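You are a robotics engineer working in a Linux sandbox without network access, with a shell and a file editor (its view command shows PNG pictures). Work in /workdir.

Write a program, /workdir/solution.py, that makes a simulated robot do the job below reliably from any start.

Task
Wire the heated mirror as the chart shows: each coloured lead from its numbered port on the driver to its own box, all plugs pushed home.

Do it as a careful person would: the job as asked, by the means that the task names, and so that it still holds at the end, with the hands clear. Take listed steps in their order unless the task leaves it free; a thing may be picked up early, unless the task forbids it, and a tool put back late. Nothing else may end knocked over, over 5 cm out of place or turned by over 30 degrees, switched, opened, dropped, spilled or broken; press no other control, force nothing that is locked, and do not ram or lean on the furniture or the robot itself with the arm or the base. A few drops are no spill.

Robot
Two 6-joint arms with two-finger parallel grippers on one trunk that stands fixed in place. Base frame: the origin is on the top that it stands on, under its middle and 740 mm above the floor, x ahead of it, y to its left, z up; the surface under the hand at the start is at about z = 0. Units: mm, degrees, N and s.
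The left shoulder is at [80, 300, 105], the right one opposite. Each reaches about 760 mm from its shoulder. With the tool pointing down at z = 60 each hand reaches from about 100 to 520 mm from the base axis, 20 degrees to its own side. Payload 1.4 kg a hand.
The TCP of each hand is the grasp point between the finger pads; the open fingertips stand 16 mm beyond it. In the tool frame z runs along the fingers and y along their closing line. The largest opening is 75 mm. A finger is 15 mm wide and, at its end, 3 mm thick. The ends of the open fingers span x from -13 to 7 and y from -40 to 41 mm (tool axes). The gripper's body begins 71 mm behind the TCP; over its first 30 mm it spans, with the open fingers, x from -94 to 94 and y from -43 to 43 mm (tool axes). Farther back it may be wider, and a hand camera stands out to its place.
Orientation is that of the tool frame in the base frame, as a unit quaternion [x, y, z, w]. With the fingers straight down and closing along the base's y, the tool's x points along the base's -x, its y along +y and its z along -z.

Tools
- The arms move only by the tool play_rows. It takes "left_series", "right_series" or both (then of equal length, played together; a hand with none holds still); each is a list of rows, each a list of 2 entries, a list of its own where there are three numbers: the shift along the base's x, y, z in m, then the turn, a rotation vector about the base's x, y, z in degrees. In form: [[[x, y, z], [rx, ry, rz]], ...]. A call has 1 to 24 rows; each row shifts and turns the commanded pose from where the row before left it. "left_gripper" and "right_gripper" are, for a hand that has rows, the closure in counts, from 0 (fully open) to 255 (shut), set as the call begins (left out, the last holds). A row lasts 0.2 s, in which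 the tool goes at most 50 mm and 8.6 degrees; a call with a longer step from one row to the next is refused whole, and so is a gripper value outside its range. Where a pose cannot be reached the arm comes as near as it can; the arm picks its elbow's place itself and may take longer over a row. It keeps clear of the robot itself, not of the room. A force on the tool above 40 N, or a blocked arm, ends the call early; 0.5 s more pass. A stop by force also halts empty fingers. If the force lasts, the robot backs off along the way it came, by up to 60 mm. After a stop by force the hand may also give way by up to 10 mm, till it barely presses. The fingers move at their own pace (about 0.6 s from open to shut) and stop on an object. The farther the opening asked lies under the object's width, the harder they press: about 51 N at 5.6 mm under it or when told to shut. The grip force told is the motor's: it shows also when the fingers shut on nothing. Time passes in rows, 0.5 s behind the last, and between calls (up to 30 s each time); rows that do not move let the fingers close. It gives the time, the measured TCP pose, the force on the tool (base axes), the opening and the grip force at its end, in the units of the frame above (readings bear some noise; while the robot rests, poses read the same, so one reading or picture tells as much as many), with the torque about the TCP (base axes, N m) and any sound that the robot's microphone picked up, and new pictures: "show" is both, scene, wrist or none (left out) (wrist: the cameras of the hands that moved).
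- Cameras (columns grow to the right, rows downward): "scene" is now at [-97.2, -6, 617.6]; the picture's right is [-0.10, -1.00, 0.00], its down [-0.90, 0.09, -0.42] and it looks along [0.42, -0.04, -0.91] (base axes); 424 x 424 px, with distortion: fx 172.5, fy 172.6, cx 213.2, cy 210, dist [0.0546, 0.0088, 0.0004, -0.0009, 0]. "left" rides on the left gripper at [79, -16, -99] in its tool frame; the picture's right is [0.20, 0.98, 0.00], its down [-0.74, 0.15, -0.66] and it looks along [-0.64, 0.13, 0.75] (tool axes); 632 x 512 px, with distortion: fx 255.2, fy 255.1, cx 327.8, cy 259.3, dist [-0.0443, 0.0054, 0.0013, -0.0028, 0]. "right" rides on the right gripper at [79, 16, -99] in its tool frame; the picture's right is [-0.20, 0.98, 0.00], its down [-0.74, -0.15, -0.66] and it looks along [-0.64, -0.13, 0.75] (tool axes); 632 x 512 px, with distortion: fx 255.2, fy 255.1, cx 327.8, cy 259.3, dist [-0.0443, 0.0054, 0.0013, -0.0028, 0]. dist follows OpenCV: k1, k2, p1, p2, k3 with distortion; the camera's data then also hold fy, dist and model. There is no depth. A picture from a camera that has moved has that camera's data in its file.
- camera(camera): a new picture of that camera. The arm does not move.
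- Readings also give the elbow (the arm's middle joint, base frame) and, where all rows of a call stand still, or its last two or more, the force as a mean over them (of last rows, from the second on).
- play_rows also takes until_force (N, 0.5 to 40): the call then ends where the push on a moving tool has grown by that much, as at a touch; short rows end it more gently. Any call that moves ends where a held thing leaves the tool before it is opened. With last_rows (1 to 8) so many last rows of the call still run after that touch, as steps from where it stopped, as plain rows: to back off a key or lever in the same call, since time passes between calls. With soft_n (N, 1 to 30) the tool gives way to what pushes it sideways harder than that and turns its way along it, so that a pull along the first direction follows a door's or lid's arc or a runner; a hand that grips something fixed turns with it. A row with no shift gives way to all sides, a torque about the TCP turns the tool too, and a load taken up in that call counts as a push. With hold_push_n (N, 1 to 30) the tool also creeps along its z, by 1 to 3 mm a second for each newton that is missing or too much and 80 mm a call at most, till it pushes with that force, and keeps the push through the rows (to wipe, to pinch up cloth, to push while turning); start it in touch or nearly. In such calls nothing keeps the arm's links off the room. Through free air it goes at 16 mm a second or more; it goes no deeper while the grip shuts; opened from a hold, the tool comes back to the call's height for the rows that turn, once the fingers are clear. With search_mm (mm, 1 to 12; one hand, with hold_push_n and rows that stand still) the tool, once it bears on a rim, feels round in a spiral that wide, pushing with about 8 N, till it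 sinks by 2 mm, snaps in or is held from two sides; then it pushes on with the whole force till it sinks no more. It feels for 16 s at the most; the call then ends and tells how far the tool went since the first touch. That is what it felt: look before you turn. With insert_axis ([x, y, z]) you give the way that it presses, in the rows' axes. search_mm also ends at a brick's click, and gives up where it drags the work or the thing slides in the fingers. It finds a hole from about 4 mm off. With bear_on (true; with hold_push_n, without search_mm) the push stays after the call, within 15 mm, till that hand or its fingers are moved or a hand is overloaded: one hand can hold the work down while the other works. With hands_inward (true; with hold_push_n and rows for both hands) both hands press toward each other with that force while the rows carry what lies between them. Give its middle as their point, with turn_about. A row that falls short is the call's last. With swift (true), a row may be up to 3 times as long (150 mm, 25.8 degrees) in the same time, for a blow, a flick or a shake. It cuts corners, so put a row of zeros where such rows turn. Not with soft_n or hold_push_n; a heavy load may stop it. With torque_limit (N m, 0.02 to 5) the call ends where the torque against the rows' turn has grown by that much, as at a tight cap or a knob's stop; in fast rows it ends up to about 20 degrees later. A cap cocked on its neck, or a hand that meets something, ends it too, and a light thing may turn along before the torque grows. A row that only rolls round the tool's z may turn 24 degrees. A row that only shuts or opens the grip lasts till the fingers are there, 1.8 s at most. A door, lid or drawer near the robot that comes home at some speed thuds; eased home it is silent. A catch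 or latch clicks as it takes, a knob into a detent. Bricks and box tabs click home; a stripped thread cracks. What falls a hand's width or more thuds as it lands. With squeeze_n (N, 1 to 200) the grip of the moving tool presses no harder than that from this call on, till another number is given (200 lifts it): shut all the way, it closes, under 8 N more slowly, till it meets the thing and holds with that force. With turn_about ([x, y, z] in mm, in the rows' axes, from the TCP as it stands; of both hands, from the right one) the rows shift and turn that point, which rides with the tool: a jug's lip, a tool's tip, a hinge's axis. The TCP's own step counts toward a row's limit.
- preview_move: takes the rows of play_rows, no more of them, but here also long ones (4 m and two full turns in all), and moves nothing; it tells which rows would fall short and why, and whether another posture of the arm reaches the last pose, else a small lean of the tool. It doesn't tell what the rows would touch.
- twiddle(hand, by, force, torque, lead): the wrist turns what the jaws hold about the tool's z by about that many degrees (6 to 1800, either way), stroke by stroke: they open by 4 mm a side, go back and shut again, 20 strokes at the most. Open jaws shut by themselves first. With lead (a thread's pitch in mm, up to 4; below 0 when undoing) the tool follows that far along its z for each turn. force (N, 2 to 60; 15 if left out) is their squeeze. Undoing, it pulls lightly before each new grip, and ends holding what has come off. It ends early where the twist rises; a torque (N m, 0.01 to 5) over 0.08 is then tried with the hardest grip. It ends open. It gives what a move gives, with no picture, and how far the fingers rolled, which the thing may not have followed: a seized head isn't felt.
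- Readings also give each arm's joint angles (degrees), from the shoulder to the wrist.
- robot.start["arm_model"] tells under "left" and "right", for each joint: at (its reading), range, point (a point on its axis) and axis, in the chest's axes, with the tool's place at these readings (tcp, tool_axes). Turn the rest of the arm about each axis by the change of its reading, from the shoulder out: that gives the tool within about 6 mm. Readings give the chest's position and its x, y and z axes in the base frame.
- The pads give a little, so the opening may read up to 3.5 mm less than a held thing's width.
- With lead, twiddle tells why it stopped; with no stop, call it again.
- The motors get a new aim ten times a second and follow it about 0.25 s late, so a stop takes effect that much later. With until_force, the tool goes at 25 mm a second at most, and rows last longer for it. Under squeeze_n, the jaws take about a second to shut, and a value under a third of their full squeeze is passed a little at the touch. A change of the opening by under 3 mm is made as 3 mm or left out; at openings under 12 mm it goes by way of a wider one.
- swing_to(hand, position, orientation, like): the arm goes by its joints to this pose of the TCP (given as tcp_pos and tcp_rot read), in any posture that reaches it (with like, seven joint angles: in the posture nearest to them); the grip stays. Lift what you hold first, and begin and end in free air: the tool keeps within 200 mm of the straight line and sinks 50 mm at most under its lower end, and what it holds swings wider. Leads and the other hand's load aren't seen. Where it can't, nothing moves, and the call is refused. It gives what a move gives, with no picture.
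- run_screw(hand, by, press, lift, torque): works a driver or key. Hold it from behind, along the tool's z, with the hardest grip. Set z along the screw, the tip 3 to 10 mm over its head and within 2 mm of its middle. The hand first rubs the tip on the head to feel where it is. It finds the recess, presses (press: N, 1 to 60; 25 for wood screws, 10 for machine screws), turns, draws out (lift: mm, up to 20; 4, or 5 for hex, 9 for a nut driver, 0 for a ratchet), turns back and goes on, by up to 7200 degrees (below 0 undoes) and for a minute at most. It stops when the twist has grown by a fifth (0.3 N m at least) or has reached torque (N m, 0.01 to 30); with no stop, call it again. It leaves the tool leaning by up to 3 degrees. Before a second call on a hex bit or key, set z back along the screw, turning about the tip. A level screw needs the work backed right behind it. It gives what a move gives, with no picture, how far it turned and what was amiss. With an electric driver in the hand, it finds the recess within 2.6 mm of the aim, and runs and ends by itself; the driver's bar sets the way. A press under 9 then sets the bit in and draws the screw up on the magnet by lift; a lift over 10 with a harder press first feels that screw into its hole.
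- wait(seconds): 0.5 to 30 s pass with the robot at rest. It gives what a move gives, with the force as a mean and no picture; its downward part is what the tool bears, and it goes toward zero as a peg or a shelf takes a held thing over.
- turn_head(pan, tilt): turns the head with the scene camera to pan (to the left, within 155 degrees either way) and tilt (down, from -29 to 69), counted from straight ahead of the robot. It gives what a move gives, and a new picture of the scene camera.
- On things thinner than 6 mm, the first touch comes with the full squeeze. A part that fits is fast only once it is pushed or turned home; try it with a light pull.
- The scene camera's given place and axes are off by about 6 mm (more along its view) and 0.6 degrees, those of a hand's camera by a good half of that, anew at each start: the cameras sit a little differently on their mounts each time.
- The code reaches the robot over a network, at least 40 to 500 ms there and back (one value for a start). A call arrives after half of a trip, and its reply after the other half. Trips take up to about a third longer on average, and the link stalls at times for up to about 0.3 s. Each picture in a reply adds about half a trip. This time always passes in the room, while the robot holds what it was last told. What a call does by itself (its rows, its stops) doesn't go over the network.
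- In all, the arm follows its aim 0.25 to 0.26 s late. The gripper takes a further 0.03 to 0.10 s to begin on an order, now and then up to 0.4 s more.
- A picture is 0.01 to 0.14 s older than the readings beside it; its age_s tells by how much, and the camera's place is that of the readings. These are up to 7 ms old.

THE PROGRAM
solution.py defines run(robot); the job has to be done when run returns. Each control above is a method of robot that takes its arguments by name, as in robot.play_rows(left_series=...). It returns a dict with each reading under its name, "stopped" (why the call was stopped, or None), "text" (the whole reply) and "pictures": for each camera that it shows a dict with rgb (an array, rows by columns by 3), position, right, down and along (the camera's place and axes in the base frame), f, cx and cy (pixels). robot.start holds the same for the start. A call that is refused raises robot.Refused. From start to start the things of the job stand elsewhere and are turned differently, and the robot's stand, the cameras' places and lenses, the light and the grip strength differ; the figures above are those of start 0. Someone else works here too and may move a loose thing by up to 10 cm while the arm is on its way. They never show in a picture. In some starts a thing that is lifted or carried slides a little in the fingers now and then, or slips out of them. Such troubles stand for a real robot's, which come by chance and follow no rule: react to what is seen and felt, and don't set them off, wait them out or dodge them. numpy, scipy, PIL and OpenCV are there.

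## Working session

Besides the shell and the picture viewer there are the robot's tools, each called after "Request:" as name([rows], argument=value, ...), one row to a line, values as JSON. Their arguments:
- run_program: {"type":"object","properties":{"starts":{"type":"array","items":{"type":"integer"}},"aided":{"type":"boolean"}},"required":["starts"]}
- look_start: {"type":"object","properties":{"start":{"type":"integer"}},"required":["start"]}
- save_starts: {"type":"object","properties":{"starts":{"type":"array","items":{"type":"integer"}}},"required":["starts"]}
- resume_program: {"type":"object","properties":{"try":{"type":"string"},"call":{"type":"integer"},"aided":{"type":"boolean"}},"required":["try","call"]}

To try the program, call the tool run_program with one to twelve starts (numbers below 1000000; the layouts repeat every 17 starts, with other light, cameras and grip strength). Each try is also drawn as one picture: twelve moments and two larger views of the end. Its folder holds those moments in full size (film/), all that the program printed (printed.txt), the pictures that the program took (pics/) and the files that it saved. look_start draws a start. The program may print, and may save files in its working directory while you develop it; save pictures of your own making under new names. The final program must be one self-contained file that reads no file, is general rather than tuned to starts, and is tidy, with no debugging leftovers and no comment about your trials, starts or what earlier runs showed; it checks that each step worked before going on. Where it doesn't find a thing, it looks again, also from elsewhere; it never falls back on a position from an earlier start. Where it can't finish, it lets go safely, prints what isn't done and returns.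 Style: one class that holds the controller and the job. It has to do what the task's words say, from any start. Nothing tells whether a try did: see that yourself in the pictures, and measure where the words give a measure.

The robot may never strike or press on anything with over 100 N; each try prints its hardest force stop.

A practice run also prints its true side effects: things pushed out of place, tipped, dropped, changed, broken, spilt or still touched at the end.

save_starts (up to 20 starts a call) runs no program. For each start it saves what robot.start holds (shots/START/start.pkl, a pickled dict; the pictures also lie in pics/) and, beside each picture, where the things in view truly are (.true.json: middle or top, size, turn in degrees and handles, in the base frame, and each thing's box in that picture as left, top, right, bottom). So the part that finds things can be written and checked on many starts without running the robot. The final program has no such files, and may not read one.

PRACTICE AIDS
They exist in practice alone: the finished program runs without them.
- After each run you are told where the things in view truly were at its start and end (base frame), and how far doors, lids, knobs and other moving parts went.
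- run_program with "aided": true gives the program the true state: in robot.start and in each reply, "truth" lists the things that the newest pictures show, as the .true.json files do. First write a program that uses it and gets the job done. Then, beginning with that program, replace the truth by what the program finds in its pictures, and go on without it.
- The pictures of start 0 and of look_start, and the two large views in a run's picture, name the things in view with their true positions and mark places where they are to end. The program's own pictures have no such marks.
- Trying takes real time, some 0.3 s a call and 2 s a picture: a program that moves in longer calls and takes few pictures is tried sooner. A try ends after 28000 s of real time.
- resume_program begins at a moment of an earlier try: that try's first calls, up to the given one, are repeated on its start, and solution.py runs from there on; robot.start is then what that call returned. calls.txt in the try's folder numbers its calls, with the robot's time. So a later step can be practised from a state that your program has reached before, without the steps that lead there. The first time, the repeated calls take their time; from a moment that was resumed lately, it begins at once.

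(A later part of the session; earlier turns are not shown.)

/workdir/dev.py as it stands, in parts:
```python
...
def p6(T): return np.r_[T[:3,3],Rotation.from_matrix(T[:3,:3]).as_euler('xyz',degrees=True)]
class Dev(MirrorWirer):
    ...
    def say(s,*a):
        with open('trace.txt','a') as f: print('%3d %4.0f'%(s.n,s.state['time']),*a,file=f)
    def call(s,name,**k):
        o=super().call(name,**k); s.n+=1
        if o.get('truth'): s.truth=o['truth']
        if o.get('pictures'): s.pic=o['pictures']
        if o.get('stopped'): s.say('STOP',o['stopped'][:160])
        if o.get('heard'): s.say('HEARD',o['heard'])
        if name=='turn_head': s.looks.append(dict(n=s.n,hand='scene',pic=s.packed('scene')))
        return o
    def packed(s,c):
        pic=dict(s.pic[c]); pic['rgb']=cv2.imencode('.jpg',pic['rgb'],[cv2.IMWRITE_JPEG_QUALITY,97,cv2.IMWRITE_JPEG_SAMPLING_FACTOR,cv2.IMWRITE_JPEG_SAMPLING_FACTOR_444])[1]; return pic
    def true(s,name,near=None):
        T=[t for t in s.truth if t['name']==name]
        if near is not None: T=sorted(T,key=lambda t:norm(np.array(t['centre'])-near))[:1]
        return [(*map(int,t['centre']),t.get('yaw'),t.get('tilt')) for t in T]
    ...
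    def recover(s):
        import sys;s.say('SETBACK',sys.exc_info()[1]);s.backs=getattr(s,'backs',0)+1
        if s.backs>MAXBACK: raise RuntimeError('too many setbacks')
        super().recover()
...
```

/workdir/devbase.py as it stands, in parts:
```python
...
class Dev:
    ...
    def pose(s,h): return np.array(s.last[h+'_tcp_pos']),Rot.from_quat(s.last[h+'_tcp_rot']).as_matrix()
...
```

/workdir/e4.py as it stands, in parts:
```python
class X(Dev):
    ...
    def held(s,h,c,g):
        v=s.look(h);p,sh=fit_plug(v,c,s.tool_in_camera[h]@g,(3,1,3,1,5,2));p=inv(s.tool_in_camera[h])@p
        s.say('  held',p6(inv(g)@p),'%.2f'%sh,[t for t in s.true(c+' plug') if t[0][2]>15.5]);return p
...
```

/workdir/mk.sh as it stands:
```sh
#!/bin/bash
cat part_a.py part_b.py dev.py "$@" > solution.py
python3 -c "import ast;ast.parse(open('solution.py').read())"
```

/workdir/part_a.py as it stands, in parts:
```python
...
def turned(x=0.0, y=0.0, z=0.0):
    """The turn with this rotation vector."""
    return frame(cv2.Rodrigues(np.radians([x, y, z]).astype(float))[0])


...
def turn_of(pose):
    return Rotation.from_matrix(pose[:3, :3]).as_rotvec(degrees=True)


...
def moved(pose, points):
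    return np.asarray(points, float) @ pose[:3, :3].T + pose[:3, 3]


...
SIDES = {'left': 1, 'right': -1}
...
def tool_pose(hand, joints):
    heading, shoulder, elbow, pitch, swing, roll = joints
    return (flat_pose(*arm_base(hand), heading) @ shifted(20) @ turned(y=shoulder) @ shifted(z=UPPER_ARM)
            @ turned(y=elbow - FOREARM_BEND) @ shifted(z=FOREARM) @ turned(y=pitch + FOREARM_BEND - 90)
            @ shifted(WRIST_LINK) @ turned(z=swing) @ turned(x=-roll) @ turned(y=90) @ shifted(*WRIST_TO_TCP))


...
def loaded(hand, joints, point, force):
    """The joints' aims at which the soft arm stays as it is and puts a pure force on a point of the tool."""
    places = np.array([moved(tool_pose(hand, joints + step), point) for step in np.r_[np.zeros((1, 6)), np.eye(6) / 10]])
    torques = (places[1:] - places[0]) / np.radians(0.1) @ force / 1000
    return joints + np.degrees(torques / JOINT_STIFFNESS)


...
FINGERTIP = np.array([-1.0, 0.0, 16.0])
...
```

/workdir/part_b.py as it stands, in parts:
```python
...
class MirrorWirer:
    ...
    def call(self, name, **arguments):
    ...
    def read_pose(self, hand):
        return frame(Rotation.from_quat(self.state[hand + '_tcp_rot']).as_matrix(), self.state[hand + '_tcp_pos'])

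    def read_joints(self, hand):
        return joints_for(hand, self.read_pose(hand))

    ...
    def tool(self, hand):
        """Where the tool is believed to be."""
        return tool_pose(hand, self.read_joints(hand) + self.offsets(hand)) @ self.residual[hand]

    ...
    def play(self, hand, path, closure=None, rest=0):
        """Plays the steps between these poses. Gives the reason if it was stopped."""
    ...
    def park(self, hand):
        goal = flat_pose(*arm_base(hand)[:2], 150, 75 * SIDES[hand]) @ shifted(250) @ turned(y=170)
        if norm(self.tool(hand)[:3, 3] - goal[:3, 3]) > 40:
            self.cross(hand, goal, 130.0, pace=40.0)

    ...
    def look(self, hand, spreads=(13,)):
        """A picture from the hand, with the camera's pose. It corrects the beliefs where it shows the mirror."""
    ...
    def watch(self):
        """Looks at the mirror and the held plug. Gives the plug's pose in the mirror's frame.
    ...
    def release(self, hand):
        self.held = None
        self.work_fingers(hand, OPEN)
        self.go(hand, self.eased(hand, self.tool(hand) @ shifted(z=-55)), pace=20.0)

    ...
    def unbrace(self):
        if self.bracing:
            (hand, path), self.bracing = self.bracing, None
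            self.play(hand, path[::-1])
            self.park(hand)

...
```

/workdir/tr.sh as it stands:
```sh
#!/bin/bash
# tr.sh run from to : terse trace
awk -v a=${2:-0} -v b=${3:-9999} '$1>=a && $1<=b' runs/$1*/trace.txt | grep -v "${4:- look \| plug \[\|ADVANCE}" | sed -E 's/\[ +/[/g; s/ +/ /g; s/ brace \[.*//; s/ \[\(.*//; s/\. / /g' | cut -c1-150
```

View /workdir/runs/017_start5/film.png

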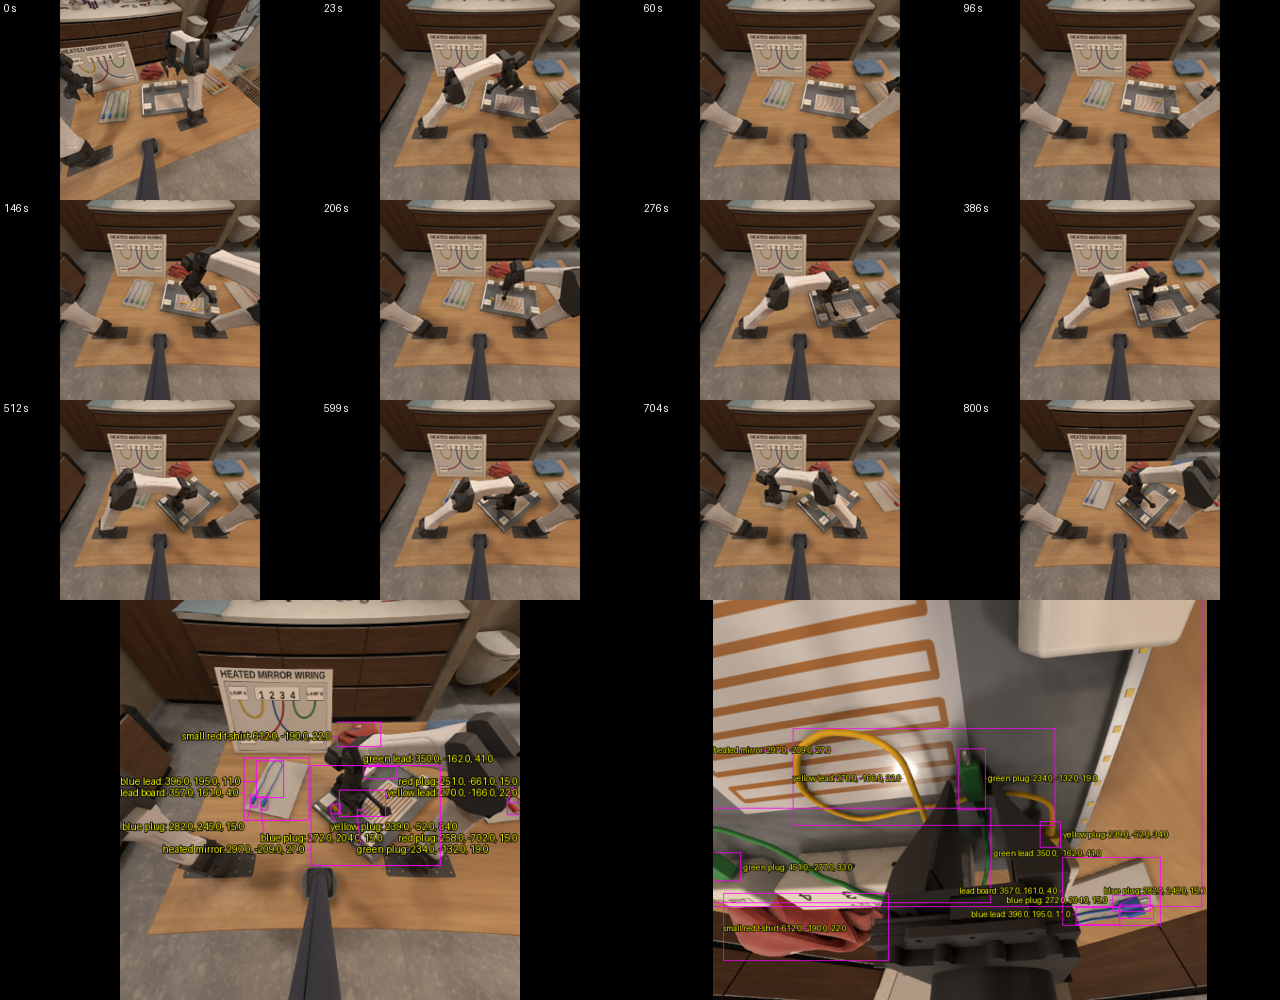

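```bash
cd /workdir; for r in 0 13 5; do echo == $r; grep -E "END lean|INSERT|braced|push|SEATED|FAILED|STOP|HEARD" runs/017_start$r/trace.txt | sed -E 's/\[ +/[/g; s/ +/ /g; s/from .* END/END/' | awk '/END lean/{l=$0;next} /INSERT/{print l} {print}' | cut -c1-170; done
```

```text
== 0
186 417 plan yellow 1 END lean 0 brace [97.1 -155.5 69. -180. 0. -149.2]
192 425 INSERT yellow left 1 lean 0 mirror [287.3 -30. -12.2] [(288, -26, 27, -101.0, 0)]
198 441 braced right [0.1, -0.5, 20.7]
211 458 push 14 False
213 464 HEARD snap
213 464 push 19 True
218 474 SEATED 1 [295.6 -26.7 -15. ]
== 13
 56 107 plan yellow 1 END lean 10 brace [-93. 157.3 66.7 -151.5 9.8 -130.2]
 62 115 INSERT yellow right 1 lean 10 mirror [285.5 82.1 -0.9] [(279, 69, 27, -93.0, 0)]
 69 132 braced left [0.2, -3.1, 6.0]
 80 147 push 14 False
 82 153 push 19 False
 84 158 HEARD snap
 84 158 push 24 True
 91 171 SEATED 1 [342.5 69.5 -10.3]
== 5
 79 152 plan yellow 1 END lean 20 brace [-85.9 154.7 69. -180. 0. -161.5]
 85 159 INSERT yellow right 1 lean 20 mirror [290.4 -225.5 -11.8] [(300, -220, 27, -101.0, 0)]
 92 178 braced left [1.8, -2.9, 21.9]
107 195 push 14 False
109 198 STOP stopped in row 10 (right hand): the arm was blocked; the commanded pose is now the measured one
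109 198 HEARD snap
113 211 STOP stopped in row 15 (right hand): the held thing left the tool; the commanded pose is now the measured one
144 272 plan yellow 1 END lean -20 brace [-85.5 -154.1 69. -180. 0. 119.1]
152 282 INSERT yellow left 1 lean -20 mirror [242.3 -288. 9.8] [(253, -284, 27, -79.0, 0)]
158 292 braced right [0.0, -1.1, 22.9]
185 318 HEARD snap
185 318 push 14 True
190 326 SEATED 1 [242.4 -287.4 10.3]
194 334 plan yellow LAMP A END lean 0 brace [99. -64.7 69. 180. 0. 163.2]
200 343 INSERT yellow left LAMP A lean 0 mirror [242.7 -287.9 10.1] [(253, -284, 27, -79.0, 0)]
206 356 braced right [-3.9, -0.2, 21.2]
211 364 FAILED LAMP A [242.6 -288.2 10.1]
222 382 plan yellow LAMP A END lean -10 brace [99. 0.1 69. -180. 0. 175.9]
232 394 INSERT yellow left LAMP A lean -10 mirror [241.8 -288.9 10. ] [(253, -284, 27, -79.0, 0)]
234 398 FAILED LAMP A [242. -288.7 10. ]
245 415 plan yellow LAMP A END lean -10 brace [99. 0.1 69. 180. 0. 175.8]
251 423 INSERT yellow left LAMP A lean -10 mirror [242.1 -289.2 10. ] [(253, -284, 27, -79.0, 0)]
257 436 braced right [-1.8, -0.9, 21.1]
268 452 HEARD snap
268 452 push 14 True
275 469 STOP stopped in row 24 (left hand): the held thing left the tool; the commanded pose is now the measured one
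287 503 plan yellow LAMP A END lean 0 brace [99.1 -64.6 69. -180. 0. 157.1]
294 512 INSERT yellow left LAMP A lean 0 mirror [272.4 -219.7 38.4] [(283, -214, 27, -51.0, 0)]
300 525 braced right [-1.2, -1.7, 21.3]
304 528 HEARD pop
317 546 push 14 False
319 552 push 19 False
333 568 push 14 False
337 576 FAILED LAMP A [272.3 -219.3 38.6]
348 594 plan yellow LAMP A END lean 0 brace [99.1 -64.6 69. 180. 0. 156.9]
354 602 INSERT yellow left LAMP A lean 0 mirror [272.5 -219.7 38.6] [(282, -214, 27, -51.0, 0)]
360 615 braced right [2.5, 0.5, 24.8]
375 632 HEARD snap
375 632 push 14 True
380 642 SEATED LAMP A [273.1 -219.3 38.7]
409 700 plan green LAMP B END lean 0 brace [98.2 156. 69. 180. 0. 80.5]
419 711 INSERT green right LAMP B lean 0 mirror [270. -210. 39.3] [(282, -214, 27, -51.0, 0)]
427 733 braced left [1.6, -3.1, 21.2]
442 750 push 14 False
444 755 HEARD snap
444 755 push 19 True
450 768 SEATED LAMP B [287.7 -214.9 43. ]
```

```bash
cd /workdir; cat > e6.py <<'EOF'

RESUME=('017_start5',77)
import re
class X(Dev):
    def push(s,force):
        def rows_of(P): return [[((b[:3,3]-a[:3,3])/1000).tolist(),turn_of(b@inv(a)).tolist()] for a,b in zip(P,P[1:])]
        def trial(tag,**specs):
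            k={};P={};Q={}
            for h,(pt,Fs,wig) in specs.items():
                q=s.read_joints(h);Q[h]=[loaded(h,q,pt,F) for F in Fs]
                P[h]=[tool_pose(h,a)@w for a,w in zip(Q[h],wig)];k[h+'_series']=rows_of(P[h])
            before={h:s.read_pose(h) for h in SIDES}
            o=s.call('play_rows',**k);m=re.search(r'row (\d+)',o['stopped'] or '')
            for h in specs:
                i=int(m.group(1)) if m else int(np.argmax([norm(F) for F in specs[h][1]]))
                s.say(tag,h,'STOP' if m else 'ok','row',i,'F',specs[h][1][i],'lead %.0f mm %.0f deg'%(norm((P[h][i]-P[h][0])[:3,3]),norm(turn_of(P[h][i]@inv(P[h][0])))),'dq',Q[h][i]-Q[h][0],'moved',(s.read_pose(h)-before[h])[:3,3],'Fend',o[h+'_force'])
            return m
        h='right';ax=(s.read_pose(h)@s.held.pose)[:3,0];pt=moved(s.held.pose,(20,0,0));dn=np.array([0,0,-1.])
        I=[np.eye(4)]*25
        def prof(F,up,hold,down): return np.r_[np.linspace(0,F,up+1),[F]*hold,np.linspace(F,0,down+1)[1:]]
        def both(F,up,hold,down,N=0,wig=I):
            p=prof(F,up,hold,down);return dict(right=(pt,[f*ax for f in p],wig))
        def rebrace():
            q=s.read_joints('left');s.play('left',[tool_pose('left',loaded('left',q,FINGERTIP,p*20*dn)) for p in np.linspace(0,1,7)])
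        for tag,a in (('19 slow',(19,10,1,10)),('19 slow2',(19,10,1,10)),('19 hold',(19,5,12,5)),('24 fast',(24,4,2,4)),('24 hold',(24,4,14,4)),('28 slow',(28,16,1,6))):
            if trial(tag,**both(*a)): rebrace()
        W=[s.held.pose@turned(x=(0 if i in(0,) or i>21 else 2.5*(-1)**(i//2)))@inv(s.held.pose) for i in range(25)]
        if trial('24 hold wiggle',**both(24,5,12,5,wig=W)): rebrace()
        s.watch();s.say('mirror',s.true('heated mirror'))
        s.release(h);s.park(h)
        L='left'
        # brace: unload first
        q=s.read_joints(L);s.play(L,[tool_pose(L,loaded(L,q,FINGERTIP,p*20*dn)) for p in np.linspace(1,0.15,7)])
        s.say('F',s.state['left_force'])
        for tag,a in (('N32 slow',(32,18,1,5)),('N32 hold',(32,4,14,4)),('N30 fast',(30,4,3,4)),('N24 hold',(24,4,14,4))):
            trial(tag,left=(FINGERTIP,[f*dn for f in prof(*a)],I))
        s.look(L);s.say('mirror',s.estimate[12:],s.true('heated mirror'),moved(inv(s.mirror)@s.tool(L),FINGERTIP))
        for N,T in ((15,8),(15,12),(15,16),(15,20),(22,16),(22,22),(22,28)):
            n=np.r_[0,.33,.66,[1]*11,.66,.33,0]*N;t=np.r_[0,0,0,prof(T,4,2,4),0,0,0]
            trial('N%d T%d'%(N,T),left=(FINGERTIP,[a*dn-b*ax for a,b in zip(n,t)],I))
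            s.look(L);s.say('mirror',s.estimate[12:],s.true('heated mirror'),moved(inv(s.mirror)@s.tool(L),FINGERTIP))
        raise RuntimeError
Dev=X
EOF
./mk.sh e6.py
```

```text
(no output)
```

Request:
resume_program(try="017_start5", call=77, aided=true)

```text
start 5: the program ran to its end; ended at 244 s after 53 calls; force stops 0; side effects: none; picture: runs/018_start5/film.png
truly, at the start (base frame, mm): yellow lead middle [360.0, -579.0, 11.0]; yellow plug middle [238.0, -578.0, 15.0], turned -81.0 degrees; yellow plug middle [244.0, -619.0, 15.0], turned -81.0 degrees; blue lead middle [396.0, 195.0, 11.0]; blue plug middle [282.0, 245.0, 15.0], turned -104.0 degrees; blue plug middle [272.0, 204.0, 15.0], turned -104.0 degrees; red lead middle [374.0, -662.0, 11.0]; red plug middle [251.0, -661.0, 15.0], turned -81.0 degrees; red plug middle [258.0, -702.0, 15.0], turned -81.0 degrees; green lead middle [376.0, 113.0, 11.0]; green plug middle [264.0, 163.0, 15.0], turned -104.0 degrees; green plug middle [254.0, 122.0, 15.0], turned -104.0 degrees; heated mirror middle [300.0, -220.0, 27.0], turned -101.0 degrees; lead board middle [357.0, 161.0, 4.0], turned -104.0 degrees; small red t-shirt middle [612.0, -190.0, 22.0], its own corners (two of the hem, then the upper outer ends) [[561.0, -213.0, 3.0], [616.0, -184.0, 2.0], [644.0, -252.0, 1.0], [568.0, -75.0, 2.0]], the middle of its top edge [657.0, -155.0, 2.0], 22% lying open; wiring chart middle [630.0, 162.0, 133.0], turned -90.0 degrees
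truly, at the end (base frame, mm): yellow lead middle [254.0, -341.0, 22.0]; yellow plug middle [331.0, -284.0, 35.0], turned -80.0 degrees; yellow plug middle [207.0, -231.0, 21.0], turned 11.0 degrees; blue lead middle [396.0, 195.0, 11.0]; blue plug middle [282.0, 245.0, 15.0], turned -104.0 degrees; blue plug middle [272.0, 204.0, 15.0], turned -104.0 degrees; red lead middle [376.0, -668.0, 11.0]; green lead middle [376.0, 113.0, 11.0]; green plug middle [264.0, 163.0, 15.0], turned -104.0 degrees; green plug middle [254.0, 122.0, 15.0], turned -104.0 degrees; heated mirror middle [280.0, -356.0, 30.0], turned -81.0 degrees; small red t-shirt middle [612.0, -190.0, 22.0], its own corners (two of the hem, then the upper outer ends) [[561.0, -213.0, 3.0], [616.0, -184.0, 2.0], [644.0, -252.0, 1.0], [568.0, -75.0, 2.0]], the middle of its top edge [657.0, -155.0, 2.0], 22% lying open; lead board middle [357.0, 161.0, 4.0], turned -104.0 degrees; cable board middle [339.0, -633.0, 4.0], turned -79.0 degrees
Setback: play_rows was refused: row 1 steps farther than a row can; nothing moved
Setback: the right hand was stopped: stopped in row 18 (right hand): the held thing left the tool; the commanded pose is now the measured one
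Setback: the mirror is not where it was
CRASH ^^^^^^^^
AttributeError: 'types.SimpleNamespace' object has no attribute 'lean'
```

```bash
cd /workdir; ./tr.sh 018_start5 95 125 | cut -c1-220
```

```text
 95 180 at [-30.5 -0.4 -1 -0 -0.1 -0.2] true [-30 0.2 -1.1] 90 held [-0.6 -0.1 0.5 -0.9] 
 97 182 at [-25.5 -1.3 -3 -0.4 -0 -0.3] true [-25.7 -1.6 -2.6] 90 held [-1.2 0.1 0.9 -0.6] 
 99 184 at [-14.6 0.8 1.1 0.1 -0.4 0.2] true [-14.7 1.1 1.7] 91 held [-2.5 0.2 1.5 -1.8] 
101 185 at [-12.7 -0.1 -0.8 0.3 0.2 0.2] true [-12.6 -0.1 0 ] 90 held [-1.3 -0 0.9 -0.6] 
103 186 at [-11.3 0.1 1.1 -0 0.1 0.1] true [-11.6 0.7 1.9] 90 held [-0.7 0 0.6 -1.4] 
105 188 at [-11.5 -0.2 0.7 0 0.1 -0.3] true [-11.6 0.4 0.9] 90 held [-1.4 -0.1 1 -0.5] 
107 193 STOP stopped in row 11 (right hand): the arm was blocked; the commanded pose is now the measured one
107 193 19 slow right STOP row 11 F [18.6 -3.9 0.6] lead 133 mm 28 deg dq [-3 -1 -4.7 -19.7 -9.5 0 ] moved [6.2 -1.6 -0.3] Fend [1.9, 1.2, -2.3]
109 197 HEARD snap
109 197 19 slow2 right ok row 10 F [18.6 -3.9 0.6] lead 134 mm 28 deg dq [-3 -1 -4.7 -19.8 -9.3 0 ] moved [4.7 -2.3 1 ] Fend [-14.1, 2.8, -3.7]
110 198 19 hold right ok row 5 F [18.6 -3.9 0.6] lead 134 mm 28 deg dq [-3 -1 -4.7 -19.7 -9.2 0 ] moved [0 0 0.] Fend [-13.5, 3.6, -3.8]
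110 198 SETBACK play_rows was refused: row 1 steps farther than a row can; nothing moved
114 209 LAY yellow right [-20 -75 72.]
115 214 STOP stopped in row 18 (right hand): the held thing left the tool; the commanded pose is now the measured one
115 214 HEARD thud
121 228 SETBACK the mirror is not where it was
```

```bash
cd /workdir; sed -n 104,113p runs/018_start5/calls.txt | cut -c1-400; head -3 runs/018_start5/calls.txt | cut -c1-300; grep -E "^1(0[6-9]|10) " runs/018_start5/trace.txt | cut -c1-200
```

```text
104 187.8 s play_rows
105 187.9 s camera
106 189.9 s play_rows
107 193.1 s play_rows
108 195.0 s play_rows
109 197.3 s play_rows
110 198.2 s play_rows
111 200.1 s play_rows
112 202.3 s play_rows
113 207.8 s play_rows
1 3.5 s play_rows
2 6.9 s play_rows
3 8.3 s turn_head
107  193 STOP stopped in row 11 (right hand): the arm was blocked; the commanded pose is now the measured one
107  193 19 slow right STOP row 11 F [18.6 -3.9  0.6] lead 133 mm 28 deg dq [ -3.   -1.   -4.7 -19.7  -9.5   0. ] moved [ 6.2 -1.6 -0.3] Fend [1.9, 1.2, -2.3]
109  197 HEARD snap
109  197 19 slow2 right ok row 10 F [18.6 -3.9  0.6] lead 134 mm 28 deg dq [ -3.   -1.   -4.7 -19.8  -9.3   0. ] moved [ 4.7 -2.3  1. ] Fend [-14.1, 2.8, -3.7]
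110  198 19 hold right ok row 5 F [18.6 -3.9  0.6] lead 134 mm 28 deg dq [ -3.   -1.   -4.7 -19.7  -9.2   0. ] moved [0. 0. 0.] Fend [-13.5, 3.6, -3.8]
110  198 SETBACK play_rows was refused: row 1 steps farther than a row can; nothing moved
```

```bash
cd /workdir; sed -n 105,111p runs/017_start5/calls.txt; sed -n 79,86p runs/017_start13/calls.txt; sed -n 209,215p runs/017_start0/calls.txt; cat runs/016_start5/trace.txt | cut -c1-330
```

```text
105 187.7 s camera
106 189.7 s play_rows
107 194.8 s play_rows
108 195.0 s camera
109 198.3 s play_rows
110 200.0 s play_rows
111 205.5 s play_rows
79 141.8 s play_rows
80 146.9 s play_rows
81 147.2 s camera
82 152.7 s play_rows
83 153.0 s camera
84 158.5 s play_rows
85 158.7 s camera
86 160.6 s turn_head
209 450.8 s camera
210 452.9 s play_rows
211 458.1 s play_rows
212 458.4 s camera
213 463.9 s play_rows
214 464.2 s camera
215 466.2 s play_rows
  1  184     look r 172 0.74  corr [-1.6  1.1  1.   0.2 -0.1  0.4] F [-1.2, -0.7, -0.6] gap 12.0
  1  184     held [ 0.   0.2  0.9  0.4 -1.6 -0.4] 0.71
  1  184    at [-11.3   0.2   0.7  -0.   -0.2  -0. ] [(364, -168, 35, -101.0, 91)]
  2  186 seat F [-7.6 -2.6  1. ] M [ 0.3 -1.7 -0.2] plug [ 6.7 -1.2 -0.6 -0.3  0.6  0.1] LF [-1.5, 0.5, 20.9] None []
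  3  188 seat F [-11.3  -1.8   2.5] M [ 0.1 -1.2 -0.2] plug [ 9.4 -1.6  0.2 -0.3  2.4 -0.3] LF [-0.6, 1.3, 21.2] None []
  4  190 HEARD snap
  4  190 seat F [-14.5  -1.7   2.9] M [ 0.  -2.3  1. ] plug [15.1 -1.8  0.1 -0.5  3.5 -0.5] LF [-1.3, 0.1, 21.0] None ['heard: snap']
  5  195 STOP stopped in row 20 (right hand): the arm was blocked; the commanded pose is now the measured one
  5  195 V2 plain long F [-0.6  0.3 -1.3] M [-1.3  1.3 -0.6] plug [10.6 -1.4 -0.2 -0.   5.1 -0.3] LF [-1.2, 1.0, 0.6] stopped in row 20 (right hand): the arm was blocked; the commanded pose is now the measured one ['stops so far: 1', 'stopped in row 20 (right hand): the arm was blocked; the commanded pose is now the measured one
  6  197     aim l F [-0.3, 5.2, 28.9] moved [ 8.4 19.3  7.3 -3.9  2.1 -0.5]
  7  203 V5 plain updown F [ 2.7  1.8 -0.4] M [-0.5  0.5  0.2] plug [11.4 -1.5 -0.1 -0.2  5.2 -0.2] LF [-0.8, 5.9, 29.9] None ['stops so far: 1']
  8  209 STOP stopped in row 24 (right hand): the arm was blocked; the commanded pose is now the measured one
  8  209 V6 soft F [-0.8  0.6 -2.3] M [ 0.1  1.4 -0.2] plug [10.8 -1.4 -0.3 -0.1  5.5 -0.1] LF [0.4, 2.1, -0.1] stopped in row 24 (right hand): the arm was blocked; the commanded pose is now the measured one ['stops so far: 2', 'stopped in row 24 (right hand): the arm was blocked; the commanded pose is now the measured one']
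  9  211     aim l F [-0.6, 4.7, 29.7] moved [ 6.9 16.5  7.2 -3.7  1.6 -0.4]
 10  214 STOP stopped in row 11 (right hand): the force on the tool passed its limit at 40 N (the readings are from after the stop); the commanded pose is now the measured on
 10  214 V3 hold F [-2.7  0.5 -3.1] M [-3.2 -5.2  0.3] plug [10.4 -1.8 -1.4 -1.2 12.  -2.8] LF [-0.1, 1.1, 2.0] stopped in row 11 (right hand): the force on the tool passed its limit at 40 N (the readings are from after the stop); the commanded pose is now the measured one ['stops so far: 3, the hardest at 40 N', 'stopped in row
 11  216     aim l F [-2.2, 7.8, 28.6] moved [ 7.2 18.6  7.2 -3.6  2.1 -0.9]
 12  219 STOP stopped in row 10 (right hand): the force on the tool passed its limit at 40 N (the readings are from after the stop); the commanded pose is now the measured on
 12  219 V4 bear F [-1.7  0.4  0.2] M [-2.5 -7.4  1.9] plug [ 8.8 -1.6 -1.2 -3.1 16.9 -6.2] LF [0.2, 2.0, 0.7] stopped in row 10 (right hand): the force on the tool passed its limit at 40 N (the readings are from after the stop); the commanded pose is now the measured one ['stops so far: 4, the hardest at 40 N', 'stopped in row 
 13  221     aim l F [0.6, 3.7, 27.6] moved [ 5.8 18.2  7.3 -3.9  1.2 -0.9]
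 14  221     look r 193 0.80  corr [ 1.8 -0.3 -1.4 -0.4  0.3 -0.3] F [-2.2, 2.1, 0.6] gap 12.3
 14  221     held [ 0.2  0.6  1.7  0.  -8.2  0.7] 0.49
 14  221    at [-3.1  1.1  3.1 -2.7 17.  -5.5] [(373, -170, 37, -104.0, 82)]
 14  221 [(300, -220, 27, -101.0, 0)]
 14  221 END 0 real 81 s
```

```bash
cd /workdir; python3 - <<'EOF'
s=open('dev.py').read()
s=s.replace("""        if o.get('heard'): s.say('HEARD',o['heard'])
""","""        if o.get('heard'): s.say('HEARD',o['heard'])
        odd=[l for l in o.get('text','').split('\\n') if l.strip() and not l.startswith(('right','left','chest','head','time','stop','heard','picture','scene'))]
        if odd and name=='play_rows': s.say('TEXT',str(odd)[:300])
""")
open('dev.py','w').write(s)
s=open('e6.py').read()
s=s.replace("('24 fast',(24,4,2,4)),('24 hold',(24,4,14,4))","('24 fast',(24,6,2,6)),('24 hold',(24,6,10,6))").replace("both(24,5,12,5,wig=W)","both(24,7,9,7,wig=W)").replace("'moved',","'q',Q[h][0],'t',o['time'],'moved',")
s=s.replace("""            o=s.call('play_rows',**k);m=""","""            o=s.call('play_rows',**k);s.say(o['text'].replace('\\n',' | ')[-700:]) if tag in('19 slow2','19 hold') else 0;m=""")
s=s.replace("class X(Dev):\n","class X(Dev):\n    def recover(s):\n        import sys;s.say('SETBACK',sys.exc_info()[1]);raise RuntimeError\n")
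open('e6.py','w').write(s)
EOF
./mk.sh e6.py
```

```text
(no output)
```

Request:
resume_program(try="017_start5", call=77, aided=true)

```text
start 5: the program ran to its end; ended at 224 s after 58 calls; force stops 1, the hardest at 40 N; side effects: lm mirror is still touched; picture: runs/019_start5/film.png
truly, at the start (base frame, mm): yellow lead middle [360.0, -579.0, 11.0]; yellow plug middle [238.0, -578.0, 15.0], turned -81.0 degrees; yellow plug middle [244.0, -619.0, 15.0], turned -81.0 degrees; blue lead middle [396.0, 195.0, 11.0]; blue plug middle [282.0, 245.0, 15.0], turned -104.0 degrees; blue plug middle [272.0, 204.0, 15.0], turned -104.0 degrees; red lead middle [374.0, -662.0, 11.0]; red plug middle [251.0, -661.0, 15.0], turned -81.0 degrees; red plug middle [258.0, -702.0, 15.0], turned -81.0 degrees; green lead middle [376.0, 113.0, 11.0]; green plug middle [264.0, 163.0, 15.0], turned -104.0 degrees; green plug middle [254.0, 122.0, 15.0], turned -104.0 degrees; heated mirror middle [300.0, -220.0, 27.0], turned -101.0 degrees; lead board middle [357.0, 161.0, 4.0], turned -104.0 degrees; small red t-shirt middle [612.0, -190.0, 22.0], its own corners (two of the hem, then the upper outer ends) [[561.0, -213.0, 3.0], [616.0, -184.0, 2.0], [644.0, -252.0, 1.0], [568.0, -75.0, 2.0]], the middle of its top edge [657.0, -155.0, 2.0], 22% lying open; wiring chart middle [630.0, 162.0, 133.0], turned -90.0 degrees
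truly, at the end (base frame, mm): yellow lead middle [275.0, -203.0, 22.0]; yellow plug middle [374.0, -171.0, 34.0], turned -100.0 degrees; yellow plug middle [293.0, -94.0, 21.0], turned -25.0 degrees; blue lead middle [396.0, 195.0, 11.0]; blue plug middle [282.0, 245.0, 15.0], turned -104.0 degrees; blue plug middle [272.0, 204.0, 15.0], turned -104.0 degrees; red lead middle [374.0, -662.0, 11.0]; green lead middle [376.0, 113.0, 11.0]; green plug middle [264.0, 163.0, 15.0], turned -104.0 degrees; green plug middle [254.0, 122.0, 15.0], turned -104.0 degrees; heated mirror middle [300.0, -220.0, 27.0], turned -101.0 degrees; small red t-shirt middle [612.0, -190.0, 22.0], its own corners (two of the hem, then the upper outer ends) [[561.0, -213.0, 3.0], [616.0, -184.0, 2.0], [644.0, -252.0, 1.0], [568.0, -75.0, 2.0]], the middle of its top edge [657.0, -155.0, 2.0], 22% lying open; lead board middle [357.0, 161.0, 4.0], turned -104.0 degrees; wiring chart middle [630.0, 162.0, 133.0], turned -90.0 degrees
Setback: play_rows was refused: row 4 steps farther than a row can; nothing moved
CRASH                                                 ^^^^^^^^^^^^^^^^^^
RuntimeError
```

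```bash
cd /workdir; awk '$1>=104' runs/019_start5/trace.txt | grep -v ' look ' | sed -E 's/\[ +/[/g; s/ +/ /g' | cut -c1-800
```

```text
104 191 STOP stopped in row 6 (right hand): the force on the tool passed its limit at 40 N (the readings are from after the stop); the commanded pose is now the measured one
104 191 os: [363.4, -170.1, 51.1] | right_tcp_rot: [0.13, 0.956, 0.166, 0.203] | right_force: [0.9, 1.0, -1.7] | right_moment: [0.07, 0.28, 0.05] | right_finger_gap: 12.0 | right_gripper_force: 60.1 | right_joint angles: [14.9, -2.2, 0.0, 128.0, 24.8, 81.7, 32.6] | right_elbow: [70.2, -296.9, 368.8] | right joints allow a turn about the tool's z of: [80.0, -70.0] | chest position: [0.2, -0.1, 105.2] | chest axes: [[1.0, 0.0, -0.0001], [0.0, 1.0, 0.0], [0.0001, 0.0, 1.0]] | head pan, tilt: [-0.1, 58.0] | stops so far: 1, the hardest at 40 N | stopped in row 6 (right hand): the force on the tool passed its limit at 40 N (the readings are from after the stop); the commanded pose is now the measured one
104 191 19 slow2 right STOP row 6 F [11.2 -2.3 0.4] lead 80 mm 17 deg dq [-1.8 -0.6 -2.8 -11.9 -5.5 -0. ] q [14.7 -2.9 128.8 22.9 7.3 -32.6] t 191.1 moved [-5. 2.5 -1.5] Fend [0.9, 1.0, -1.7]
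106 195 STOP stopped in row 5 (right hand): the arm was blocked; the commanded pose is now the measured one
106 195 t_force: [0.1, -0.4, -2.7] | right_moment: [0.09, 0.27, 0.13] | right_finger_gap: 12.0 | right_gripper_force: 60.1 | right_joint angles: [14.8, -2.2, 0.0, 128.1, 24.7, 81.5, 32.3] | right_elbow: [69.0, -297.0, 369.0] | right hand out of reach, approached as far as the arm can: row 4 (row 4: the arm would meet the other arm; short by 7.0 mm and 1.0 degrees) | right joints allow a turn about the tool's z of: [80.0, -70.0] | chest position: [0.1, -0.1, 105.2] | chest axes: [[1.0, 0.0, -0.0001], [0.0, 1.0, 0.0], [0.0001, 0.0, 1.0]] | head pan, tilt: [-0.1, 58.0] | stops so far: 2, the hardest at 40 N | stopped in row 5 (right hand): the arm was blocked; the commanded pose is now the measured one
106 195 19 hold right STOP row 5 F [18.6 -3.8 0.6] lead 134 mm 28 deg dq [-3. -1.1 -4.7 -20. -9.2 -0. ] q [14.9 -2.3 128.1 24.6 8.1 -32.7] t 195.0 moved [-0.4 0.3 0.1] Fend [0.1, -0.4, -2.7]
108 199 STOP stopped in row 5 (right hand): the arm was blocked; the commanded pose is now the measured one
108 199 24 fast right STOP row 5 F [19.6 -4. 0.6] lead 142 mm 30 deg dq [-3.1 -1.1 -5. -21.1 -9.7 -0. ] q [14.8 -2.2 128.1 24.7 8.5 -32.3] t 198.9 moved [-0.3 0.2 0. ] Fend [0.4, 0.6, -1.2]
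110 202 24 hold right ok row 6 F [23.5 -4.8 0.8] lead 170 mm 36 deg dq [-3.8 -1.3 -6. -25.3 -11.6 -0. ] q [14.8 -2.2 128.1 24.7 8.5 -32.3] t 202.3 moved [4. -2.4 1. ] Fend [-19.4, 3.2, -3.9]
111 203 28 slow right ok row 16 F [27.4 -5.6 0.9] lead 199 mm 42 deg dq [-4.4 -1.5 -7. -29.6 -13.4 -0. ] q [14.3 -1.9 127.6 24.5 8.4 -32. ] t 203.2 moved [-0.3 0. 0. ] Fend [-14.9, 3.9, -3.1]
112 204 24 hold wiggle right ok row 7 F [23.5 -4.8 0.8] lead 170 mm 35 deg dq [-3.7 -1.3 -6. -25.4 -11.5 -0. ] q [14.3 -1.9 127.6 24.6 8.5 -32. ] t 204.1 moved [0. 0. 0.] Fend [-15.8, 3.7, -4.2]
113 204 at [0.4 0.2 0.7 0.2 1. -0.1] true [-0.4 0.5 0.9] 89 held [-2. 0.2 1.4 0.5] 
113 204 mirror [(300, -220, 27, -101.0, 0)]
117 210 F [-1.6, 1.9, 3.4]
118 212 N32 slow left ok row 18 F [0. 0. -32.] lead 103 mm 16 deg dq [0. 10.1 6.3 -1.6 6.9 -0.2] q [-57.7 32.7 75.1 71. -1. 69.7] t 212.4 moved [0.1 -0.2 -3.1] Fend [0.0, 0.5, 21.4]
119 213 N32 hold left ok row 4 F [0. 0. -32.] lead 102 mm 16 deg dq [0. 10.1 6.2 -2.1 6.8 -0.1] q [-57.8 33.6 74.5 71.5 -0.9 69.8] t 213.4 moved [0. 0. 0.] Fend [-1.0, 0.2, 21.6]
120 214 N30 fast left ok row 4 F [0. 0. -30.] lead 96 mm 15 deg dq [0. 9.4 5.9 -1.9 6.4 -0.1] q [-57.8 33.6 74.5 71.5 -0.9 69.8] t 214.2 moved [0. 0. 0.] Fend [0.2, 0.4, 22.0]
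121 215 N24 hold left ok row 4 F [0. 0. -24.] lead 77 mm 12 deg dq [0. 7.6 4.7 -1.6 5.1 -0.1] q [-57.8 33.6 74.5 71.5 -0.9 69.8] t 215.1 moved [0. 0. 0.] Fend [-1.0, 0.1, 22.6]
122 215 mirror [290.2 -224.6 -11.7] [(300, -220, 27, -101.0, 0)] [-90.7 153.5 49.2]
123 216 N15 T8 left ok row 7 F [-7.8 1.6 -15.3] lead 69 mm 16 deg dq [-2.1 5.1 4.2 6.1 -2. -0.7] q [-57.8 33.6 74.5 71.5 -0.9 69.8] t 216.5 moved [0. 0. 0.] Fend [-0.8, 0.4, 21.8]
124 216 mirror [290.1 -224.4 -11.7] [(300, -220, 27, -101.0, 0)] [-90.7 153.5 49.3]
125 218 N15 T12 left ok row 7 F [-11.7 2.4 -15.4] lead 85 mm 20 deg dq [-3.2 5.2 4.9 9.6 -4.5 -1.1] q [-57.8 33.6 74.5 71.5 -0.9 69.8] t 217.9 moved [0. 0. 0.] Fend [-0.6, 0.8, 21.6]
126 218 mirror [290. -224.3 -11.7] [(300, -220, 27, -101.0, 0)] [-90.7 153.5 49.3]
127 219 N15 T16 left ok row 7 F [-15.7 3.2 -15.5] lead 103 mm 25 deg dq [-4.2 5.4 5.5 13.1 -7.1 -1.4] q [-57.8 33.6 74.5 71.5 -0.9 69.8] t 219.4 moved [0. 0. 0.] Fend [-0.3, -0.4, 21.8]
128 219 mirror [290. -224.3 -11.6] [(300, -220, 27, -101.0, 0)] [-90.7 153.5 49.4]
129 221 N15 T20 left ok row 7 F [-19.6 4. -15.6] lead 120 mm 30 deg dq [-5.3 5.5 6.2 16.6 -9.7 -1.8] q [-57.8 33.6 74.5 71.5 -0.9 69.8] t 220.8 moved [0. 0. 0.] Fend [-0.2, 0.2, 21.9]
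130 221 mirror [290. -224.3 -11.6] [(300, -220, 27, -101.0, 0)] [-90.6 153.5 49.3]
131 222 N22 T16 left ok row 7 F [-15.7 3.2 -22.5] lead 114 mm 28 deg dq [-4.2 7.6 6.9 12.7 -5.6 -1.4] q [-57.8 33.6 74.5 71.5 -0.9 69.8] t 222.2 moved [0. 0. 0.] Fend [-1.0, 0.8, 20.8]
132 222 mirror [289.9 -224.2 -11.6] [(300, -220, 27, -101.0, 0)] [-90.7 153.5 49.3]
133 224 N22 T22 left ok row 7 F [-21.5 4.4 -22.7] lead 137 mm 35 deg dq [-5.8 7.8 7.9 17.9 -9.5 -2. ] q [-57.8 33.6 74.5 71.5 -0.9 69.8] t 223.6 moved [0. 0. 0.] Fend [0.2, -0.1, 20.9]
134 224 mirror [289.9 -224.2 -11.6] [(300, -220, 27, -101.0, 0)] [-90.6 153.5 49.3]
134 224 SETBACK play_rows was refused: row 4 steps farther than a row can; nothing moved
134 224 CRASH ): | File "solution.py", line 1343, in run | vars(s).update(pickle.loads(pickle.load(open('/workdir/runs/%s/snaps.pkl'%RESUME[0],'rb'))[RESUME[1]]));s.n=RESUME[1];s.finish() | ~~~~~~~~^^ | File "solution.py", line 1265, in finish | self.wire(colour, hints[colour]) | ~~~~~~~~~^^^^^^^^^^^^^^^^^^^^^^^ | File "solution.py", line 1254, in wire | self.recover() | ~~~~~~~~~~~~^^ | File "solution.py", line 1352, in recover | import sys;s.say('SETBACK',sys.exc_info()[1]);raise RuntimeError | ^^^^^^^^^^^^^^^^^^ | RuntimeError | 
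134 224 END 0 real 127 s
```

```bash
cd /workdir; python3 - <<'EOF'
s=open('dev.py').read()
s=s.replace("""not l.startswith(('right','left','chest','head','time','stop','heard','picture','scene'))""","""not l.startswith(('right_','left_','right joints','left joints','chest','head','time','stop','heard','picture','scene'))""")
open('dev.py','w').write(s)
EOF
cat > e6.py <<'EOF'

RESUME=('017_start5',77)
import re
def rows_of(P): return [[((b[:3,3]-a[:3,3])/1000).tolist(),turn_of(b@inv(a)).tolist()] for a,b in zip(P,P[1:])]
class X(Dev):
    def recover(s):
        import sys;s.say('SETBACK',sys.exc_info()[1]);raise RuntimeError
    def line_up(s,seat,offset):
        def series(h,pt,Fs):
            q=s.read_joints(h);return rows_of([tool_pose(h,loaded(h,q,pt,F)) for F in Fs])
        def pv(tag,**k):
            o=s.call('preview_move',**k);s.say(tag,{a:b for a,b in o.items() if a!='text'},o['text'].replace('\n',' | '))
        h='right';L='left';ax=(s.read_pose(h)@s.held.pose)[:3,0];pt=moved(s.held.pose,(20,0,0));dn=np.array([0,0,-1.])
        s.say('poses',p6(s.read_pose(h)),p6(s.read_pose(L)),s.read_joints(h),s.read_joints(L),s.state['left_force'])
        pv('push28',right_series=series(h,pt,[f*ax for f in np.linspace(0,28,15)]))
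        pv('press20more',left_series=series(L,FINGERTIP,[f*dn for f in np.linspace(0,20,11)]))
        pv('down',left_series=[[[0,0,-.01],[0,0,0]]]*20)
        s.unbrace()
        pv('push28 alone',right_series=series(h,pt,[f*ax for f in np.linspace(0,28,15)]))
        pv('down right',right_series=[[[0,0,-.01],[0,0,0]]]*20)
        pv('down left',left_series=[[[0,0,-.02],[0,0,0]]]*20)
        pv('both',left_series=[[[0.05,-.2,0],[0,0,0]]]*4,right_series=[[[0.0,.01,0],[0,0,0]]]*4)
        raise RuntimeError
Dev=X
EOF
./mk.sh e6.py
```

```text
(no output)
```

Request:
resume_program(try="017_start5", call=77, aided=true)

```text
start 5: the program ran to its end; ended at 191 s after 28 calls; force stops 0; side effects: lm yellow a is still touched; picture: runs/020_start5/film.png
truly, at the start (base frame, mm): yellow lead middle [360.0, -579.0, 11.0]; yellow plug middle [238.0, -578.0, 15.0], turned -81.0 degrees; yellow plug middle [244.0, -619.0, 15.0], turned -81.0 degrees; blue lead middle [396.0, 195.0, 11.0]; blue plug middle [282.0, 245.0, 15.0], turned -104.0 degrees; blue plug middle [272.0, 204.0, 15.0], turned -104.0 degrees; red lead middle [374.0, -662.0, 11.0]; red plug middle [251.0, -661.0, 15.0], turned -81.0 degrees; red plug middle [258.0, -702.0, 15.0], turned -81.0 degrees; green lead middle [376.0, 113.0, 11.0]; green plug middle [264.0, 163.0, 15.0], turned -104.0 degrees; green plug middle [254.0, 122.0, 15.0], turned -104.0 degrees; heated mirror middle [300.0, -220.0, 27.0], turned -101.0 degrees; lead board middle [357.0, 161.0, 4.0], turned -104.0 degrees; small red t-shirt middle [612.0, -190.0, 22.0], its own corners (two of the hem, then the upper outer ends) [[561.0, -213.0, 3.0], [616.0, -184.0, 2.0], [644.0, -252.0, 1.0],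 [568.0, -75.0, 2.0]], the middle of its top edge [657.0, -155.0, 2.0], 22% lying open; wiring chart middle [630.0, 162.0, 133.0], turned -90.0 degrees
truly, at the end (base frame, mm): yellow lead middle [239.0, -193.0, 21.0]; yellow plug middle [345.0, -164.0, 32.0], turned -101.0 degrees; yellow plug middle [294.0, -103.0, 21.0], turned -45.0 degrees; blue lead middle [396.0, 195.0, 11.0]; blue plug middle [282.0, 245.0, 15.0], turned -104.0 degrees; blue plug middle [272.0, 204.0, 15.0], turned -104.0 degrees; red lead middle [374.0, -662.0, 11.0]; green lead middle [376.0, 113.0, 11.0]; green plug middle [264.0, 163.0, 15.0], turned -104.0 degrees; green plug middle [254.0, 122.0, 15.0], turned -104.0 degrees; heated mirror middle [300.0, -220.0, 27.0], turned -101.0 degrees; small red t-shirt middle [612.0, -190.0, 22.0], its own corners (two of the hem, then the upper outer ends) [[561.0, -213.0, 3.0], [616.0, -184.0, 2.0], [644.0, -252.0, 1.0], [568.0, -75.0, 2.0]], the middle of its top edge [657.0, -155.0, 2.0], 22% lying open; lead board middle [357.0, 161.0, 4.0], turned -104.0 degrees; wiring chart middle [630.0, 162.0, 133.0], turned -90.0 degrees
CRASH   File "solution.py", line 1369, in line_up
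    raise RuntimeError
RuntimeError
```

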